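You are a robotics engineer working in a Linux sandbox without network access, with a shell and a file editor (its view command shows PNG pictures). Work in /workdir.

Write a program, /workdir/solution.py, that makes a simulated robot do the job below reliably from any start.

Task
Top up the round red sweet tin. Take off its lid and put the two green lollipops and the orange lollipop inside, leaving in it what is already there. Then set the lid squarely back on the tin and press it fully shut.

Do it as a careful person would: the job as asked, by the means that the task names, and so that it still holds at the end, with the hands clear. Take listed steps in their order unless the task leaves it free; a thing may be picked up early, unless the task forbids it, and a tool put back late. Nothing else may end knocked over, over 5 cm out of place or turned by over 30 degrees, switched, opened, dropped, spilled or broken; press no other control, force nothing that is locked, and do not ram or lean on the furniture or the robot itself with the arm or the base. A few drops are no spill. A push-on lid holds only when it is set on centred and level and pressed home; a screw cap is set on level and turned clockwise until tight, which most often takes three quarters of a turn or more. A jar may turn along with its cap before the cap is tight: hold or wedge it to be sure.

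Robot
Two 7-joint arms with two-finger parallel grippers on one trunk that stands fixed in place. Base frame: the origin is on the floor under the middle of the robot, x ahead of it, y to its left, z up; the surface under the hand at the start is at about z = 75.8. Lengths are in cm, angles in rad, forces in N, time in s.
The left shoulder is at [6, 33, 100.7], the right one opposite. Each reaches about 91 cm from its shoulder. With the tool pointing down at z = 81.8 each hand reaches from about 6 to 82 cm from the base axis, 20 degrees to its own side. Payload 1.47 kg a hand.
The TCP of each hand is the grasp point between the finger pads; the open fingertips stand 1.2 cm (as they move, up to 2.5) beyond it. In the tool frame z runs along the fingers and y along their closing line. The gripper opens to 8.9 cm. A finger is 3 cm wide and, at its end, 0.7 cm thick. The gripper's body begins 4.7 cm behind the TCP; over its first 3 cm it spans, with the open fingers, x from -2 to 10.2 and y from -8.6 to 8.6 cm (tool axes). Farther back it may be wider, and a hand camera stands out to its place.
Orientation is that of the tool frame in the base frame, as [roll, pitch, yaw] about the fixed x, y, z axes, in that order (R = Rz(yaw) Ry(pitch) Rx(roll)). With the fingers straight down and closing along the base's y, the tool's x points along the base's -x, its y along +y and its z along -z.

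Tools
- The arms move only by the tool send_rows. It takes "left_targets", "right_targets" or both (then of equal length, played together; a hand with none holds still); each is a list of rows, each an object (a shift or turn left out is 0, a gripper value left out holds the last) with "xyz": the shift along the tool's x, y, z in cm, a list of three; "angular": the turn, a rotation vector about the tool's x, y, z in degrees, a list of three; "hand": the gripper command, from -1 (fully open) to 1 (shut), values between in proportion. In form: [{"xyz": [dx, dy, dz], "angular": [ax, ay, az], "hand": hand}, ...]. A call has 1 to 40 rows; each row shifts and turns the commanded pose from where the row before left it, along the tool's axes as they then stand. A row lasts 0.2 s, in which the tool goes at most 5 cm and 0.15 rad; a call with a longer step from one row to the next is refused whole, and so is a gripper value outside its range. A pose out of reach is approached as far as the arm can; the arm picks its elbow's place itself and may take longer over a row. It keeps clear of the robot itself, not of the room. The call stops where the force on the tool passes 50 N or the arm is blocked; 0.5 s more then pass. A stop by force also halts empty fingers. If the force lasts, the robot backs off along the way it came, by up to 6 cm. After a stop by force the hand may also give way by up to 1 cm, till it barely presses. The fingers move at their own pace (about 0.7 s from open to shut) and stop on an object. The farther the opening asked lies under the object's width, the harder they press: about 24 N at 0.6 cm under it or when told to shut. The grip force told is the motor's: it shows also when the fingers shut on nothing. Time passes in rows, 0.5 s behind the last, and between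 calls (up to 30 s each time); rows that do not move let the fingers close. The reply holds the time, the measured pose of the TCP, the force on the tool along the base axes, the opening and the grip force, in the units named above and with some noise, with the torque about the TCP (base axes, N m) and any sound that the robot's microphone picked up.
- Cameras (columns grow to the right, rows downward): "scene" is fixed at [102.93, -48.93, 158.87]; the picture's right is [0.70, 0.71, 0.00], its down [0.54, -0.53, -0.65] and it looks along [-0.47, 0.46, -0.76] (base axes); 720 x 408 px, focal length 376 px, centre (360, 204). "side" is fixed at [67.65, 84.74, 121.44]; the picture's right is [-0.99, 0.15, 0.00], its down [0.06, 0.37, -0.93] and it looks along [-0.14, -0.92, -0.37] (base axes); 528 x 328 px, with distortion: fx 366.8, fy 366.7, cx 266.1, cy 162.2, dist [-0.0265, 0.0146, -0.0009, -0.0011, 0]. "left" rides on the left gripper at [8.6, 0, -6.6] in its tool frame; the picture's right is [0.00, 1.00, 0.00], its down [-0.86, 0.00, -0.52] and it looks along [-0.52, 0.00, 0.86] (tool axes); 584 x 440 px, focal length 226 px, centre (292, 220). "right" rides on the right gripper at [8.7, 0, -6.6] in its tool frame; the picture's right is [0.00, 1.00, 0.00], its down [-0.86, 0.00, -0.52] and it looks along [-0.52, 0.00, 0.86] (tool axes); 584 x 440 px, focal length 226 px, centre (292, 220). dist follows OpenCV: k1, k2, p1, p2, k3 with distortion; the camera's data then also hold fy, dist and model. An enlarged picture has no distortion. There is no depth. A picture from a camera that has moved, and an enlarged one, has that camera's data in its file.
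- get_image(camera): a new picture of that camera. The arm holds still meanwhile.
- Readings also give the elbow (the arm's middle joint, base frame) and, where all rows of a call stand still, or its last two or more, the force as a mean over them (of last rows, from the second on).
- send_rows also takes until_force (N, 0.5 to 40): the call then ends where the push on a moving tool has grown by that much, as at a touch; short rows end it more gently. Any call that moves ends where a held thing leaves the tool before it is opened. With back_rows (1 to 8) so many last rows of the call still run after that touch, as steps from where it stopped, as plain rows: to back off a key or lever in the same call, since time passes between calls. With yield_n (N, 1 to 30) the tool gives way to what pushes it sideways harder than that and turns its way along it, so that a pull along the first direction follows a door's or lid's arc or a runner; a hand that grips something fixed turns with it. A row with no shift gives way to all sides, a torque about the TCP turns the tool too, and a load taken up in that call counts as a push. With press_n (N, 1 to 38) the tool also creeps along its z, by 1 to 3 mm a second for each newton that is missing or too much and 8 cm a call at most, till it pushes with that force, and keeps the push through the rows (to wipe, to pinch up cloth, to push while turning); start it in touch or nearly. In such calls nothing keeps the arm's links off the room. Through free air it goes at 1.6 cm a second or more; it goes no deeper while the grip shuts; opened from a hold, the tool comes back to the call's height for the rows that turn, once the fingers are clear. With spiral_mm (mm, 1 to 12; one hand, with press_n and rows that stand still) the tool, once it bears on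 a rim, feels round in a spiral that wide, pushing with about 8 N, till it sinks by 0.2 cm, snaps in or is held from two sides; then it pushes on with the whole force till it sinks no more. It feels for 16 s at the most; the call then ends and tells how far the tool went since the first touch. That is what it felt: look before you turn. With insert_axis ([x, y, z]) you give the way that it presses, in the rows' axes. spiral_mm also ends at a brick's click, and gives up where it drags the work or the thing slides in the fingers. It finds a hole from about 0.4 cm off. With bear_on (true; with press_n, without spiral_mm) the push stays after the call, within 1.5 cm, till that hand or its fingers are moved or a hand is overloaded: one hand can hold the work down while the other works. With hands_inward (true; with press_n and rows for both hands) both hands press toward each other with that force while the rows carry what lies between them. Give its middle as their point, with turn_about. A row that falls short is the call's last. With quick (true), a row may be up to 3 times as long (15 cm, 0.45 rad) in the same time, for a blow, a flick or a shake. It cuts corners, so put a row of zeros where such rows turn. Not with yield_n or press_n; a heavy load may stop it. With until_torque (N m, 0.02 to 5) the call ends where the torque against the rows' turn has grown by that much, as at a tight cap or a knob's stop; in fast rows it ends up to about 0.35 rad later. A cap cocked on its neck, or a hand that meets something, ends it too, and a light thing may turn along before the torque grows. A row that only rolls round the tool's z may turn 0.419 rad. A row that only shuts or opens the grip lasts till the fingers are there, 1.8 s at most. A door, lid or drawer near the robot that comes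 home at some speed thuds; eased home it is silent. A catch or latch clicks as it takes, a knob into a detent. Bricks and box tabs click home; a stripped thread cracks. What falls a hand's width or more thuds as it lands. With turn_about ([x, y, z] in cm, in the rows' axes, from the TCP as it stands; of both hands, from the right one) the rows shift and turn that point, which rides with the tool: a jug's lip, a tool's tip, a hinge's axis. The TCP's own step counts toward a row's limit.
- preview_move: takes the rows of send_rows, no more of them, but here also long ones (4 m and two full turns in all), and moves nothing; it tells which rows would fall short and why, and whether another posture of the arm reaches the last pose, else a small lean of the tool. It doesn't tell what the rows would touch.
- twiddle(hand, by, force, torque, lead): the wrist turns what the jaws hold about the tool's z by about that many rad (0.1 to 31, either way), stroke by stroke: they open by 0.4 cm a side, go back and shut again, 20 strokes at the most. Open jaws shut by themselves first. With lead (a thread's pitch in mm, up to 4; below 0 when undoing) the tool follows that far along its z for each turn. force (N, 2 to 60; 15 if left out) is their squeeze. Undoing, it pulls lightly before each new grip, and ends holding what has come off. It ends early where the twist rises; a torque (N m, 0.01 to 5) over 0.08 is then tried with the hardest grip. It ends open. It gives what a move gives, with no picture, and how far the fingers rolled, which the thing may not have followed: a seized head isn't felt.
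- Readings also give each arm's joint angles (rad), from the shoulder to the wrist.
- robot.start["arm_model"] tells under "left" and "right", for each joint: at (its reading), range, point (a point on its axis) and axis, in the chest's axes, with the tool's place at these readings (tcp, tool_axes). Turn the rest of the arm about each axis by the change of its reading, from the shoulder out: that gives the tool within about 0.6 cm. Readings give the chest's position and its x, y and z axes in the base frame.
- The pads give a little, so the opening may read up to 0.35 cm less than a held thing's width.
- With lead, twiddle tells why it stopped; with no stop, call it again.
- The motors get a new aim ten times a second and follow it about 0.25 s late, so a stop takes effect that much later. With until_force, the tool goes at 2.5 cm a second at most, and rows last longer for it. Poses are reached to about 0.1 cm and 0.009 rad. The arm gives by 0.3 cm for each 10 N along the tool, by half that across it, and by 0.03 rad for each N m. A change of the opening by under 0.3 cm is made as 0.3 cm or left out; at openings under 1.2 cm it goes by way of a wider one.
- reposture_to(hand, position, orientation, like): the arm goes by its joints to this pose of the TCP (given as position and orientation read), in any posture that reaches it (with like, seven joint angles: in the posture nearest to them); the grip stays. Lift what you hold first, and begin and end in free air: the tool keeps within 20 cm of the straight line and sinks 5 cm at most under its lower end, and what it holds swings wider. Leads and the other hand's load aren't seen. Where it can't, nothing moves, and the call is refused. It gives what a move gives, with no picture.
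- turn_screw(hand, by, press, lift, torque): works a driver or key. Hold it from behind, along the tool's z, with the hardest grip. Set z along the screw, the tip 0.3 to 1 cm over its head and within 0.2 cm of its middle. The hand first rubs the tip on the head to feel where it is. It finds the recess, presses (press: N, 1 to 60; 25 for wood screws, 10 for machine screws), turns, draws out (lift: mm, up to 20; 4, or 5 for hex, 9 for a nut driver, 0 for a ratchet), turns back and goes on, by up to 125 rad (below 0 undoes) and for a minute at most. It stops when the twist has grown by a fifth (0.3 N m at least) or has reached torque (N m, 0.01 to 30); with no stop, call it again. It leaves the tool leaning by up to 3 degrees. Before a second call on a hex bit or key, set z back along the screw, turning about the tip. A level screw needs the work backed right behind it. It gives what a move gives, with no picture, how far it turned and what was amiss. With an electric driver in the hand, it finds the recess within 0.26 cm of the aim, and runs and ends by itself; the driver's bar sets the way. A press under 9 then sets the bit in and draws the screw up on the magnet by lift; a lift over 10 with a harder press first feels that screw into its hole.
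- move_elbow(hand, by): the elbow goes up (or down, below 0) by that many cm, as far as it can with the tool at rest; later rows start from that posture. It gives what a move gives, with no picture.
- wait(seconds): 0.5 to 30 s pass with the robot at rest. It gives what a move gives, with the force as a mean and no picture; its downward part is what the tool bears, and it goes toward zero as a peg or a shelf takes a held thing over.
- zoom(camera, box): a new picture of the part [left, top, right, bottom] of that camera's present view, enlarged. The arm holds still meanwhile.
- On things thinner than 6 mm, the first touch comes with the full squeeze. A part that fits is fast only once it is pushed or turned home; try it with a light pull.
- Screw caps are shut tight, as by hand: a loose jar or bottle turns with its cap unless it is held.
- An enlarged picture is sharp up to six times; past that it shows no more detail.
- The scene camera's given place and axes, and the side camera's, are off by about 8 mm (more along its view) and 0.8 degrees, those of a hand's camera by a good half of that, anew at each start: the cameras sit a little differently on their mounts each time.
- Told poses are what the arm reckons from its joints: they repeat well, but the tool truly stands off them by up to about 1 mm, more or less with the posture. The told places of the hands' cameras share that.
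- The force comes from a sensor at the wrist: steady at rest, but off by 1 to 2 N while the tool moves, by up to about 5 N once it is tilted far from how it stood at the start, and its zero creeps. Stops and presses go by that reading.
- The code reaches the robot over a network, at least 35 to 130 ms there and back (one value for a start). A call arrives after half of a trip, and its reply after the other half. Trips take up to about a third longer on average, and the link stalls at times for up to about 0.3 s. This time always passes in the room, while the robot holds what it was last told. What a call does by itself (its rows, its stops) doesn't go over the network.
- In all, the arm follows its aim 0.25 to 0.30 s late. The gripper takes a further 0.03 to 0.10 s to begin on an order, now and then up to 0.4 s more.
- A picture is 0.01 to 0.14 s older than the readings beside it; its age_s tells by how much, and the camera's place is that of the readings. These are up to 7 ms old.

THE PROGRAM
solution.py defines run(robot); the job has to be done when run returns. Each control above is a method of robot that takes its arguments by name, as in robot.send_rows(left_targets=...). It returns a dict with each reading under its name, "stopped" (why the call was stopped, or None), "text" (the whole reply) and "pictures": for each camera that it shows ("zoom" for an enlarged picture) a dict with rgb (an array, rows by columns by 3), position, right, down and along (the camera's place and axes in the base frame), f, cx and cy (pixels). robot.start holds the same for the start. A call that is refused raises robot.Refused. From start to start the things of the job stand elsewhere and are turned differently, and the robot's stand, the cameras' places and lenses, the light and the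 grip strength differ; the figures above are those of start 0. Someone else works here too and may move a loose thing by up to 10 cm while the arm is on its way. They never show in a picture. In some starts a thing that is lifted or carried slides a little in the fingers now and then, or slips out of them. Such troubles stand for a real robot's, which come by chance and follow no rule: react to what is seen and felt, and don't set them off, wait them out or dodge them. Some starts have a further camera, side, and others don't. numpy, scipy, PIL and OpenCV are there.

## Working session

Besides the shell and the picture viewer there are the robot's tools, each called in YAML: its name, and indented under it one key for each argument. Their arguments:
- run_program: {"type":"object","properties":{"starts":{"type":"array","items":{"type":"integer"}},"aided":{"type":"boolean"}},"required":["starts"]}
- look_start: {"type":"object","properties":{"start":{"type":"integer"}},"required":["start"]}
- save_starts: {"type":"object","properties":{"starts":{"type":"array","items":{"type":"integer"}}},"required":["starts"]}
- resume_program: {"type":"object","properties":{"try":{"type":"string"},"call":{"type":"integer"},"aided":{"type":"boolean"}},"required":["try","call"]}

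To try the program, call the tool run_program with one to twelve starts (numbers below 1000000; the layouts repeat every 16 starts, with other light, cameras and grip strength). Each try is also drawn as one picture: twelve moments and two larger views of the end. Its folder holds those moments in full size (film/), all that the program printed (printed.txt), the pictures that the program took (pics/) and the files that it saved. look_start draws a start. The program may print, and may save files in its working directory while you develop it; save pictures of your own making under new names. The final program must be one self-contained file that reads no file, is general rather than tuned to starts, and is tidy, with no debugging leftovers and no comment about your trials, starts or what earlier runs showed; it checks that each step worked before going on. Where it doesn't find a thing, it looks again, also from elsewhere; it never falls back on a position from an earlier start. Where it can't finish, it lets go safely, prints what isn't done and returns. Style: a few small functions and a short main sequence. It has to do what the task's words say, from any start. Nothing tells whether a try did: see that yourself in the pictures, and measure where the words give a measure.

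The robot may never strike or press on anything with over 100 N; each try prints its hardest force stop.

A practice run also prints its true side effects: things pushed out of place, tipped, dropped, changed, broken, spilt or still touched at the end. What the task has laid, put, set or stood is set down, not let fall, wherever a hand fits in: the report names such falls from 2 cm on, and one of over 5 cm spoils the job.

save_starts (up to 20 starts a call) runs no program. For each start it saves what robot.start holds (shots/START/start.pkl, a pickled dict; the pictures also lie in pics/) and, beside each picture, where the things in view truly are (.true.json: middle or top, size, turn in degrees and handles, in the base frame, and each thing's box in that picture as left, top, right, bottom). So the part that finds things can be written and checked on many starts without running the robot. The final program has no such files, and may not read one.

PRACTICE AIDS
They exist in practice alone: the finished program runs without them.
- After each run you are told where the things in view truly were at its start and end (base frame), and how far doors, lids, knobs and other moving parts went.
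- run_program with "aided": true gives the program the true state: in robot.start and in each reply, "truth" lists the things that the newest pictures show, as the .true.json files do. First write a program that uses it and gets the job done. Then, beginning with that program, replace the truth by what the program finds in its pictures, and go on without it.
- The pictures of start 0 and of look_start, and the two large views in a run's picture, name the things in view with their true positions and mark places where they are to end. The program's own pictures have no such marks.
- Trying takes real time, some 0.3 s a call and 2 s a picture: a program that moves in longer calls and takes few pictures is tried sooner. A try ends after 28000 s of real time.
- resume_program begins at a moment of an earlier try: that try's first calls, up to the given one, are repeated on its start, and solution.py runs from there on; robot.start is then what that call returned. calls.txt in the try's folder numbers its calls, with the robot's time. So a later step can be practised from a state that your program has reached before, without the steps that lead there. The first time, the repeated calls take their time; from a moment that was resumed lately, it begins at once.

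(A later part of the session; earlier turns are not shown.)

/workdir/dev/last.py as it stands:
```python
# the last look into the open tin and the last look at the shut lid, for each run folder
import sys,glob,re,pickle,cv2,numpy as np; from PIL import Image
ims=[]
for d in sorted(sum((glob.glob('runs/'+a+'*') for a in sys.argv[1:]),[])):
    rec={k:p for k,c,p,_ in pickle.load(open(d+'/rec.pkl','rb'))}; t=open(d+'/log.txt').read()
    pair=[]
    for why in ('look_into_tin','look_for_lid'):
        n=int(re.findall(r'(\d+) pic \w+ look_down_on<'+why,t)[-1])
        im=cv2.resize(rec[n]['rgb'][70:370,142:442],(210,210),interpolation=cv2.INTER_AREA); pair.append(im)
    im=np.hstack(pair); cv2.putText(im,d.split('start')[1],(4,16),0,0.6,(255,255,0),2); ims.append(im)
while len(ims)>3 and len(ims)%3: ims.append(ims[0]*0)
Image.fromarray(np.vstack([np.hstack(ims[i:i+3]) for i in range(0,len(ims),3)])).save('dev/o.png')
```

```bash
cd /workdir; python dev/last.py 038; grep -h -E "grip<pick_up" runs/038_*/log.txt | grep -v "w 7\.[34]" | awk '{printf "%s %s %s | ", $6,$8,$10} END {print ""}'; for s in 1000 1005 1008 1006; do echo == $s; grep -B3 -A4 ">>> Setback" runs/038_start$s/log.txt | cut -c1-200; done
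```

```text
78.31] 0.1 5.61 | 78.23] 2.4 5.61 | 78.19] 0.4 5.61 | 78.25] -0.1 5.59 | 78.5] 0.2 5.59 | 78.29] 0.1 5.59 | 78.26] 0.4 5.64 | 78.28] 0.5 5.6 | 78.34] 0.4 5.64 | 78.29] 0.0 5.6 | 78.75] -0.1 5.6 | 78.3] 0.3 5.6 | 78.26] 0.0 5.64 | 78.28] 0.2 5.6 | 78.3] -0.2 5.6 | 78.32] 0.1 5.62 | 78.72] 2.9 5.62 | 78.27] 0.1 5.62 | 78.27] 0.6 5.6 | 78.69] -0.4 5.6 | 78.69] 1.6 5.6 | 78.31] -0.2 5.6 | 78.25] 0.3 5.6 | 78.3] 0.4 4.8 | 78.28] 0.2 5.6 | 78.3] 0.3 5.6 | 78.31] 0.2 5.6 | 78.29] 0.5 5.6 | 78.4] 0.7 5.6 | 78.29] 0.4 5.64 | 78.51] 2.0 5.61 | 78.18] 0.1 5.64 | 78.28] 0.1 5.6 | 78.37] 1.6 5.6 | 78.31] 0.1 5.63 | 78.72] 0.0 5.6 | 78.28] 0.0 5.68 | 78.28] 0.2 5.6 | 
== 1000
25 lift_lid<move_lid_aside r [63.02, -5.02, 87.89] Fz -0.3 w 4.52  
26 grip<lift_lid r [63.03, -5.04, 87.87] Fz -0.1 w 2.13  ['heard: pop']
27 lift_lid<move_lid_aside r [63.0, -4.98, 90.13] Fz 0.0 w 0.0 stopped in row 7 (right hand): the held thing left the tool; the commanded pose is now the measured one 
>>> Setback: stopped in row 7 (right hand): the held thing left the tool; the commanded pose is now the measured one
28 grip<let_go r [62.99, -4.98, 90.16] Fz -0.2 w 1.22  
29 rise<let_go r [62.95, -5.02, 91.45] Fz -0.2 w 1.22  
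30 travel<look_down_on r [57.68, -7.66, 94.49] Fz -0.3 w 1.22  
31 pic right look_down_on<look_for_lid
== 1005
84 pick_up<put_in l [77.61, 15.08, 78.63] Fz -0.9 w 7.4  
85 grip<pick_up l [77.58, 15.07, 78.69] Fz -0.4 w 5.6  
86 pick_up<put_in l [77.63, 15.07, 87.63] Fz -0.6 w 4.72 stopped in row 6 (left hand): the held thing left the tool; the commanded pose is now the measured one 
>>> Setback: stopped in row 6 (left hand): the held thing left the tool; the commanded pose is now the measured one
87 grip<let_go l [77.62, 15.1, 87.63] Fz -0.7 w 5.92  
88 rise<let_go l [77.61, 15.06, 91.49] Fz -0.4 w 5.92  
   = patches ([80.6, 13.6, 76.4], [74.2, 28.0, 76.4], [86.2, 16.0, 76.4], [79.4, 31.2, 76.4])
89 grip<look_for_lollipop l [77.63, 15.08, 91.45] Fz 0.1 w 8.87  
== 1008
115 grip<lift_lid r [53.57, -21.34, 81.15] Fz -0.1 w 2.11  
116 lift_lid<close_tin r [53.54, -21.35, 83.69] Fz -1.1 w 2.11  
117 lift_lid<close_tin r [53.57, -21.34, 90.11] Fz -0.2 w 0.0 stopped in row 6 (right hand): the held thing left the tool; the commanded pose is now the measured one 
>>> Setback: stopped in row 6 (right hand): the held thing left the tool; the commanded pose is now the measured one
118 grip<let_go r [53.53, -21.34, 90.14] Fz -0.2 w 1.19  
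119 rise<let_go r [53.57, -21.27, 91.45] Fz 0.0 w 1.19  
120 travel<look_down_on r [47.74, -22.86, 94.45] Fz -0.5 w 1.19  
121 pic right look_down_on<look_for_lid
== 1006
71 lower<pick_up l [52.32, 27.36, 77.75] Fz 0.6 w 7.4 TOUCH 
72 pick_up<put_in l [52.3, 27.35, 78.3] Fz 0.1 w 7.4  
73 grip<pick_up l [52.31, 27.47, 78.3] Fz 0.4 w 4.8  
>>> Setback: the lollipop was missed
74 grip<let_go l [52.3, 27.39, 78.22] Fz 0.0 w 6.0  
75 rise<let_go l [52.3, 27.49, 91.56] Fz 0.3 w 6.0  
   = patches ([44.6, 11.2, 76.4], [52.2, 26.8, 76.4], [47.8, 6.0, 76.4], [57.4, 23.6, 76.4])
76 grip<look_for_lollipop l [52.29, 27.48, 91.58] Fz 0.1 w 8.88  
```

View /workdir/dev/o.png

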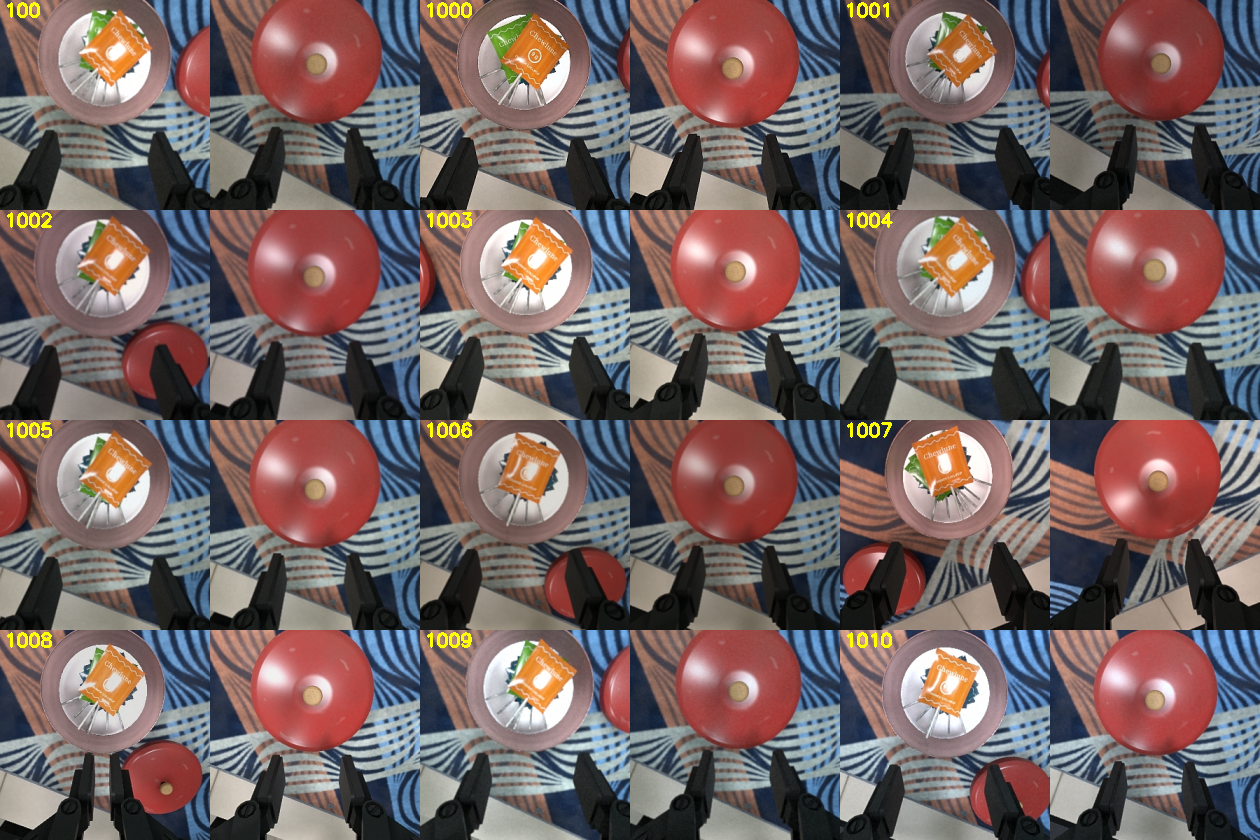

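```bash
cd /workdir; cp dev/main.py solution.py; python -m pyflakes solution.py 2>&1 | head; awk 'length>120' solution.py | wc -l; grep -n -E "open\(|pickle|truth|print\(|import " solution.py; grep -n "#" solution.py | grep -v -- "-----"; md5sum solution.py; ls runs | grep -E "start50[0-9][0-9]$" | wc -l
```

```text
python3.13: No module named pyflakes
0
5:from collections import namedtuple
6:from contextlib import suppress
7:from functools import cached_property
8:from itertools import combinations, product
10:import cv2
11:import numpy as np
12:from scipy.optimize import least_squares
13:from scipy.spatial.transform import Rotation
1007:            print("Setback:", setback)
1028:    print("Not done: " + "; ".join(undone) if undone else "Done: the lollipops are in and the lid is shut.")
17:LID_RINGS = ((7.6, 0.0), (7.6, 1.4), (7.3, 1.8), (6.5, 2.05))  # radius, height over its lower edge
20:LEANS = ((2.5, 11.3, 0.2), (11.8, 7.8, 0.66), (15.0, 7.0, 0.45))  # askew on the tin: knob's offset and height, slope
22:STICK_END = 7.5  # from the middle of the head
24:           "teal": (88, 103, 110), "wood": (9, 32, 38)}  # first hue, last hue, least saturation
27:SEAT = RIM - LID_SKIRT  # height of the shut lid's lower edge
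28:LID_HANG = 5.3  # from the TCP down to the lower edge of the held lid
29:HOVER, TRAVEL = RIM + 4.5, RIM + 7.5  # TCP heights at which the fingers pass over the open and the shut tin
32:Lollipop = namedtuple("Lollipop", "head stick")  # the middle of its head, and the stick's bearing
399:        self.snapped = False  # whether the lid's last sound was that of snapping home
562:        self.sought = []  # where the lollipop now being fetched was last seen
563:        self.grasps = []  # where the fingers have gone down for a lollipop
564:        self.fallen_in = []  # colours of lollipops that left the fingers over the tin
926:    arm.grip(HEAD_WIDTH - 0.8)  # no farther: empty fingers would swing into the table
48ffa2546a1f5c61ec54a60a4e849362  solution.py
0
```

run_program:
  starts: [5000,5001,5002,5003,5004,5005,5006,5007,5008,5009,5010,5011]

```text
start 5000: the program ran to its end; ended at 233 s after 132 calls; force stops 0; side effects: none; picture: runs/039_start5000/film.png
truly, at the start (base frame, cm): sweet tin middle [63.0, -5.0, 80.0], turned -90.0 degrees; lollipop middle [57.9, 29.2, 76.4], turned -21.0 degrees; lollipop middle [81.3, 29.0, 76.4], turned 20.0 degrees; lollipop middle [57.8, -32.4, 76.4], turned 66.0 degrees; lid middle [63.0, -5.0, 84.8], turned -90.0 degrees
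truly, at the end (base frame, cm): sweet tin middle [63.1, -5.0, 80.0], turned -90.0 degrees; lollipop middle [63.1, -4.9, 80.8], turned -173.0 degrees; lollipop middle [63.3, -5.0, 81.6], turned -129.0 degrees; lollipop middle [62.7, -5.3, 82.4], turned -173.0 degrees; lid middle [63.1, -5.0, 84.8], turned -91.0 degrees; lollipop gift pack middle [47.2, -75.8, 90.0], turned -5.0 degrees
Done: the lollipops are in and the lid is shut.

start 5001: the program ran to its end; ended at 264 s after 146 calls; force stops 0; side effects: none; picture: runs/039_start5001/film.png
truly, at the start (base frame, cm): sweet tin middle [58.0, 5.0, 80.0], turned -90.0 degrees; lollipop middle [49.6, 28.0, 76.4], turned -178.0 degrees; lollipop middle [65.7, 35.0, 76.4], turned 2.0 degrees; lollipop middle [49.6, -34.5, 76.4], turned 73.0 degrees; lid middle [58.0, 5.0, 84.8], turned -90.0 degrees
truly, at the end (base frame, cm): sweet tin middle [58.0, 5.0, 80.0], turned -90.0 degrees; lollipop middle [57.7, 5.1, 80.8], turned -177.0 degrees; lollipop middle [58.1, 5.2, 81.6], turned -162.0 degrees; lollipop middle [58.0, 5.3, 82.4], turned 167.0 degrees; lollipop gift pack middle [42.2, -65.8, 90.0], turned -5.0 degrees; lollipop gift pack middle [42.2, -65.5, 86.0], turned 180.0 degrees; lollipop gift pack middle [69.2, -61.0, 98.0], turned 10.0 degrees; lollipop gift pack middle [42.2, -65.1, 82.0], turned -10.0 degrees; lid middle [58.0, 5.0, 84.8], turned -90.0 degrees; lollipop gift pack middle [69.2, -61.5, 94.0], turned 178.0 degrees; lollipop gift pack middle [42.2, -65.0, 78.0], turned 180.0 degrees; lollipop gift pack middle [69.2, -62.4, 90.0], turned 5.0 degrees; lollipop middle [58.2, 6.3, 80.0], turned 140.0 degrees; lollipop middle [58.3, 3.5, 79.2], turned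 -135.0 degrees; lollipop middle [57.8, 5.7, 78.4], turned 160.0 degrees; lollipop gift pack middle [69.2, -62.7, 86.0], turned -170.0 degrees
Setback: the lollipop was missed
Done: the lollipops are in and the lid is shut.

start 5002: the program ran to its end; ended at 241 s after 132 calls; force stops 0; side effects: none; picture: runs/039_start5002/film.png
truly, at the start (base frame, cm): sweet tin middle [63.0, -5.0, 80.0], turned -90.0 degrees; lollipop middle [63.9, 11.8, 76.4], turned 30.0 degrees; lollipop middle [79.4, 23.7, 76.4], turned -166.0 degrees; lollipop middle [49.1, -4.7, 76.4], turned -62.0 degrees; lid middle [63.0, -5.0, 84.8], turned -90.0 degrees
truly, at the end (base frame, cm): sweet tin middle [63.0, -4.9, 80.0], turned -90.0 degrees; lollipop middle [62.6, -4.9, 80.8], turned -176.0 degrees; lollipop middle [62.9, -4.8, 81.6], turned -178.0 degrees; lollipop middle [63.2, -4.8, 82.4], turned 170.0 degrees; lid middle [63.0, -4.9, 84.8], turned -90.0 degrees; lollipop gift pack middle [47.2, -75.8, 90.0], turned -5.0 degrees
Done: the lollipops are in and the lid is shut.

start 5003: the program ran to its end; ended at 245 s after 132 calls; force stops 0; side effects: none; picture: runs/039_start5003/film.png
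truly, at the start (base frame, cm): sweet tin middle [63.0, 0.0, 80.0], turned -90.0 degrees; lollipop middle [48.2, 2.5, 76.4], turned 52.0 degrees; lollipop middle [66.6, 34.4, 76.4], turned 149.0 degrees; lollipop middle [59.4, -38.1, 76.4], turned 33.0 degrees; lid middle [63.0, 0.0, 84.8], turned -90.0 degrees
truly, at the end (base frame, cm): sweet tin middle [63.1, 0.0, 80.0], turned -90.0 degrees; lollipop middle [62.8, 0.0, 80.8], turned -173.0 degrees; lollipop middle [62.6, 0.0, 81.5], turned -173.0 degrees; lollipop middle [63.0, 0.1, 82.3], turned 171.0 degrees; lollipop gift pack middle [47.2, -70.8, 90.0], turned -5.0 degrees; lollipop gift pack middle [47.2, -70.5, 86.0], turned 180.0 degrees; lollipop gift pack middle [47.2, -70.1, 82.0], turned -10.0 degrees
Done: the lollipops are in and the lid is shut.

start 5004: the program ran to its end; ended at 236 s after 134 calls; force stops 0; side effects: none; picture: runs/039_start5004/film.png
truly, at the start (base frame, cm): sweet tin middle [58.0, 0.0, 80.0], turned -90.0 degrees; lollipop middle [58.3, 15.0, 76.4], turned -35.0 degrees; lollipop middle [70.8, 37.4, 76.4], turned 168.0 degrees; lollipop middle [45.0, -34.8, 76.4], turned -27.0 degrees; lid middle [58.0, 0.0, 84.8], turned -90.0 degrees
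truly, at the end (base frame, cm): sweet tin middle [58.0, 0.0, 80.0], turned -90.0 degrees; lollipop middle [58.1, -0.1, 80.8], turned -177.0 degrees; lollipop middle [57.6, -0.4, 81.6], turned -176.0 degrees; lollipop middle [58.1, 0.1, 82.4], turned 168.0 degrees; lollipop gift pack middle [42.2, -70.8, 90.0], turned -5.0 degrees; lollipop gift pack middle [42.2, -70.5, 86.0], turned -180.0 degrees; lollipop gift pack middle [69.2, -66.0, 98.0], turned 10.0 degrees; lollipop gift pack middle [42.2, -70.1, 82.0], turned -10.0 degrees; lid middle [58.0, 0.0, 84.8], turned -90.0 degrees; lollipop gift pack middle [69.2, -66.5, 94.0], turned 178.0 degrees
Done: the lollipops are in and the lid is shut.

start 5005: the program ran to its end; ended at 276 s after 146 calls; force stops 0; side effects: none; picture: runs/039_start5005/film.png
truly, at the start (base frame, cm): sweet tin middle [63.0, -5.0, 80.0], turned -90.0 degrees; lollipop middle [75.5, 29.3, 76.4], turned 42.0 degrees; lollipop middle [80.5, 15.4, 76.4], turned 108.0 degrees; lollipop middle [48.4, -38.6, 76.4], turned 45.0 degrees; lid middle [63.0, -5.0, 84.8], turned -90.0 degrees
truly, at the end (base frame, cm): sweet tin middle [63.1, -4.9, 80.0], turned -90.0 degrees; lollipop middle [62.8, -5.1, 80.8], turned -177.0 degrees; lollipop middle [62.8, -4.9, 81.6], turned -176.0 degrees; lollipop middle [63.2, -4.6, 82.4], turned 169.0 degrees; lid middle [63.1, -4.9, 84.8], turned -90.0 degrees; lollipop gift pack middle [47.2, -75.8, 90.0], turned -5.0 degrees
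Done: the lollipops are in and the lid is shut.

start 5006: the program ran to its end; ended at 263 s after 159 calls; force stops 0; side effects: none; picture: runs/039_start5006/film.png
truly, at the start (base frame, cm): sweet tin middle [58.0, -5.0, 80.0], turned -90.0 degrees; lollipop middle [43.4, 12.9, 76.4], turned 118.0 degrees; lollipop middle [50.2, 27.6, 76.4], turned 175.0 degrees; lollipop middle [65.4, -42.7, 76.4], turned -115.0 degrees; lid middle [58.0, -5.0, 84.8], turned -90.0 degrees
truly, at the end (base frame, cm): sweet tin middle [58.0, -5.0, 80.0], turned -90.0 degrees; lollipop middle [57.6, -5.1, 80.8], turned -177.0 degrees; lollipop middle [57.7, -5.0, 81.6], turned -176.0 degrees; lollipop middle [57.5, -4.8, 82.4], turned -177.0 degrees; lid middle [58.0, -5.0, 84.8], turned -88.0 degrees; lollipop middle [58.2, -3.7, 80.0], turned 140.0 degrees; lollipop middle [58.3, -6.5, 79.2], turned -135.0 degrees; lollipop middle [57.8, -4.3, 78.4], turned 160.0 degrees; lollipop middle [57.9, -5.9, 77.6], turned -155.0 degrees; lollipop gift pack middle [42.2, -75.8, 90.0], turned -5.0 degrees; lollipop middle [57.7, -5.0, 76.8], turned 180.0 degrees
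Setback: stopped in row 6 (right hand): the held thing left the tool; the commanded pose is now the measured one
Setback: stopped in row 7 (right hand): the held thing left the tool; the commanded pose is now the measured one
Done: the lollipops are in and the lid is shut.

start 5007: the program ran to its end; ended at 261 s after 149 calls; force stops 0; side effects: none; picture: runs/039_start5007/film.png
truly, at the start (base frame, cm): sweet tin middle [58.0, 5.0, 80.0], turned -90.0 degrees; lollipop middle [61.4, 42.3, 76.4], turned -170.0 degrees; lollipop middle [69.2, 26.8, 76.4], turned -114.0 degrees; lollipop middle [42.3, -17.2, 76.4], turned 19.0 degrees; lid middle [58.0, 5.0, 84.8], turned -90.0 degrees
truly, at the end (base frame, cm): sweet tin middle [58.1, 5.0, 80.0], turned -90.0 degrees; lollipop middle [57.7, 4.9, 81.6], turned -177.0 degrees; lollipop middle [58.0, 5.1, 80.8], turned -161.0 degrees; lollipop middle [58.0, 5.2, 82.4], turned 169.0 degrees; lollipop gift pack middle [42.2, -65.8, 90.0], turned -5.0 degrees; lollipop gift pack middle [42.2, -65.5, 86.0], turned -180.0 degrees; lollipop gift pack middle [69.2, -61.0, 98.0], turned 10.0 degrees; lollipop gift pack middle [42.2, -65.1, 82.0], turned -10.0 degrees; lid middle [58.1, 5.0, 84.8], turned -91.0 degrees; lollipop gift pack middle [69.2, -61.5, 94.0], turned 178.0 degrees; lollipop gift pack middle [42.2, -65.0, 78.0], turned 180.0 degrees; lollipop gift pack middle [69.2, -62.4, 90.0], turned 5.0 degrees; lollipop gift pack middle [69.2, -62.7, 86.0], turned -170.0 degrees
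Setback: the lollipop was missed
Done: the lollipops are in and the lid is shut.

start 5008: the program ran to its end; ended at 220 s after 130 calls; force stops 0; side effects: none; picture: runs/039_start5008/film.png
truly, at the start (base frame, cm): sweet tin middle [63.0, -5.0, 80.0], turned -90.0 degrees; lollipop middle [60.1, 31.2, 76.4], turned 169.0 degrees; lollipop middle [77.9, 24.7, 76.4], turned 154.0 degrees; lollipop middle [73.8, -32.1, 76.4], turned -22.0 degrees; lid middle [63.0, -5.0, 84.8], turned -90.0 degrees
truly, at the end (base frame, cm): sweet tin middle [63.0, -5.0, 80.0], turned -90.0 degrees; lollipop middle [62.8, -5.2, 80.8], turned -177.0 degrees; lollipop middle [62.9, -5.2, 81.6], turned -175.0 degrees; lollipop middle [63.3, -4.6, 82.4], turned 169.0 degrees; lid middle [63.0, -5.0, 84.8], turned -90.0 degrees; lollipop gift pack middle [47.2, -75.8, 90.0], turned -5.0 degrees
Done: the lollipops are in and the lid is shut.

start 5009: the program ran to its end; ended at 278 s after 158 calls; force stops 0; side effects: none; picture: runs/039_start5009/film.png
truly, at the start (base frame, cm): sweet tin middle [63.0, 0.0, 80.0], turned -90.0 degrees; lollipop middle [58.6, 31.8, 76.4], turned -87.0 degrees; lollipop middle [73.3, 36.7, 76.4], turned 9.0 degrees; lollipop middle [53.5, -37.4, 76.4], turned -31.0 degrees; lid middle [63.0, 0.0, 84.8], turned -90.0 degrees
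truly, at the end (base frame, cm): sweet tin middle [63.0, 0.0, 80.0], turned -90.0 degrees; lollipop middle [62.1, 1.7, 80.8], turned -159.0 degrees; lollipop middle [63.4, -0.9, 81.1], turned -161.0 degrees; lollipop middle [63.3, -1.1, 81.9], turned 169.0 degrees; lollipop gift pack middle [47.2, -70.8, 90.0], turned -5.0 degrees; lollipop gift pack middle [47.2, -70.5, 86.0], turned 180.0 degrees; lollipop gift pack middle [47.2, -70.1, 82.0], turned -10.0 degrees
Setback: stopped in row 14 (left hand): the held thing left the tool; the commanded pose is now the measured one
Done: the lollipops are in and the lid is shut.

start 5010: the program ran to its end; ended at 294 s after 165 calls; force stops 0; side effects: none; picture: runs/039_start5010/film.png
truly, at the start (base frame, cm): sweet tin middle [53.0, -10.0, 80.0], turned -90.0 degrees; lollipop middle [43.4, 27.4, 76.4], turned -122.0 degrees; lollipop middle [77.6, 9.2, 76.4], turned -118.0 degrees; lollipop middle [53.6, -45.1, 76.4], turned -106.0 degrees; lid middle [53.0, -10.0, 84.8], turned -90.0 degrees
truly, at the end (base frame, cm): sweet tin middle [53.0, -10.0, 80.0], turned -90.0 degrees; lollipop middle [53.0, -10.1, 81.6], turned -176.0 degrees; lollipop middle [52.9, -10.2, 80.8], turned -175.0 degrees; lollipop middle [52.8, -10.1, 82.4], turned -176.0 degrees; lid middle [53.0, -10.0, 84.8], turned -90.0 degrees; lollipop middle [53.2, -8.7, 80.0], turned 140.0 degrees; lollipop middle [53.3, -11.5, 79.2], turned -135.0 degrees; lollipop middle [52.8, -9.4, 78.4], turned 160.0 degrees; lollipop middle [52.9, -10.9, 77.6], turned -155.0 degrees; lollipop middle [52.7, -10.0, 76.8], turned -180.0 degrees
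Setback: the fingers did not get down beside the lollipop
Done: the lollipops are in and the lid is shut.

start 5011: the program ran to its end; ended at 283 s after 156 calls; force stops 0; side effects: none; picture: runs/039_start5011/film.png
truly, at the start (base frame, cm): sweet tin middle [68.0, 5.0, 80.0], turned -90.0 degrees; lollipop middle [50.8, 42.4, 76.4], turned -64.0 degrees; lollipop middle [77.0, 26.4, 76.4], turned -90.0 degrees; lollipop middle [61.9, -19.6, 76.4], turned 147.0 degrees; lid middle [68.0, 5.0, 84.8], turned -90.0 degrees
truly, at the end (base frame, cm): sweet tin middle [68.1, 5.0, 80.0], turned -90.0 degrees; lollipop middle [68.0, 5.2, 81.6], turned -162.0 degrees; lollipop middle [67.9, 5.3, 80.8], turned -162.0 degrees; lollipop middle [67.7, 5.2, 82.4], turned -177.0 degrees; lollipop gift pack middle [52.2, -65.8, 90.0], turned -5.0 degrees; lollipop gift pack middle [52.2, -65.5, 86.0], turned 180.0 degrees; lollipop gift pack middle [52.2, -65.1, 82.0], turned -10.0 degrees; lollipop gift pack middle [52.2, -65.0, 78.0], turned 180.0 degrees; lid middle [68.1, 5.0, 84.8], turned -91.0 degrees
Setback: stopped in row 7 (left hand): the held thing left the tool; the commanded pose is now the measured one
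Done: the lollipops are in and the lid is shut.
```

View /workdir/runs/039_start5009/film.png

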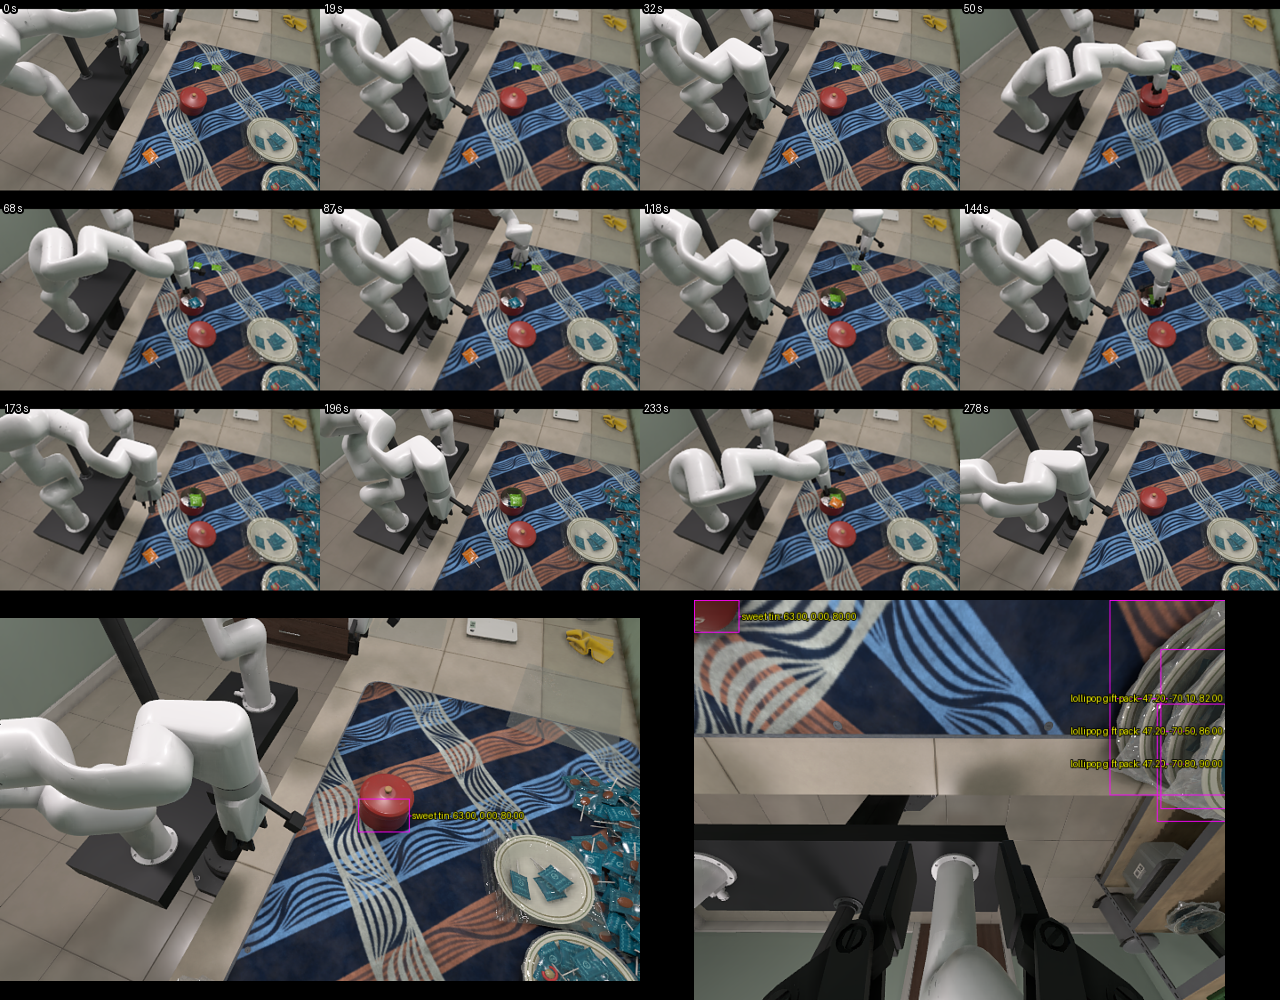

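```bash
cd /workdir; ls runs/039_start5009 runs/039_start5009/pics | head -70; tail -25 runs/039_start5009/calls.txt | cut -c1-200
```

```text
runs/039_start5009:
calls.txt
film
film.png
pics
printed.txt
solution.py

runs/039_start5009/pics:
000_left.json
000_left.png
000_right.json
000_right.png
000_scene.json
000_scene.png
000_side.json
000_side.png
005_right.json
005_right.png
008_right.json
008_right.png
010_right.json
010_right.png
014_left.json
014_left.png
017_left.json
017_left.png
019_left.json
019_left.png
022_scene.json
022_scene.png
024_right.json
024_right.png
028_right.json
028_right.png
036_right.json
036_right.png
039_right.json
039_right.png
048_right.json
048_right.png
051_right.json
051_right.png
056_left.json
056_left.png
059_left.json
059_left.png
067_left.json
067_left.png
075_right.json
075_right.png
080_left.json
080_left.png
083_left.json
083_left.png
087_left.json
087_left.png
095_left.json
095_left.png
103_left.json
103_left.png
107_right.json
107_right.png
112_left.json
112_left.png
115_left.json
115_left.png
118_left.json
118_left.png
122_right.json
134 237.6 s get_image
135 239.3 s send_rows
136 239.4 s get_image
137 241.2 s send_rows
138 242.3 s send_rows
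139 242.4 s get_image
140 246.7 s send_rows
141 250.4 s send_rows
142 251.5 s send_rows
143 252.8 s send_rows
144 254.8 s send_rows
145 256.6 s send_rows
146 256.8 s get_image
147 259.0 s send_rows
148 259.2 s get_image
149 264.1 s send_rows
150 265.1 s send_rows
151 266.9 s send_rows
152 268.8 s send_rows
153 270.7 s send_rows
154 271.7 s send_rows
155 272.6 s send_rows
156 274.2 s send_rows
157 274.3 s get_image
158 277.8 s send_rows
```

```bash
cd /workdir; cat > dev/lastclean.py <<'E'
import sys, glob, re, cv2, numpy as np
tiles=[]
for d in sorted(glob.glob('runs/%s_*'%sys.argv[1])):
    pics=sorted(p for p in glob.glob(d+'/pics/*.png') if 'left' in p or 'right' in p)
    def orange(p):
        im=cv2.imread(p); h=cv2.cvtColor(im,cv2.COLOR_BGR2HSV)[20:230,180:400]
        return ((h[...,0]>=10)&(h[...,0]<=24)&(h[...,1]>140)).sum()
    cand=pics[-9:-1]
    o=[orange(p) for p in cand]
    k=max(i for i,v in enumerate(o) if v>0.45*min(max(o),6000))
    for j,p in enumerate((cand[k],pics[-1])):
        t=cv2.resize(cv2.imread(p)[0:330,127:457],(210,210))
        if j==0: cv2.putText(t,d.split('start')[1],(3,16),0,0.55,(0,255,255),2)
        tiles.append(t)
while len(tiles)%6: tiles.append(np.zeros_like(tiles[0]))
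cv2.imwrite('dev/o.png',np.vstack([np.hstack(tiles[i:i+6]) for i in range(0,len(tiles),6)]))
E
python dev/lastclean.py 039
```

```text
(no output)
```

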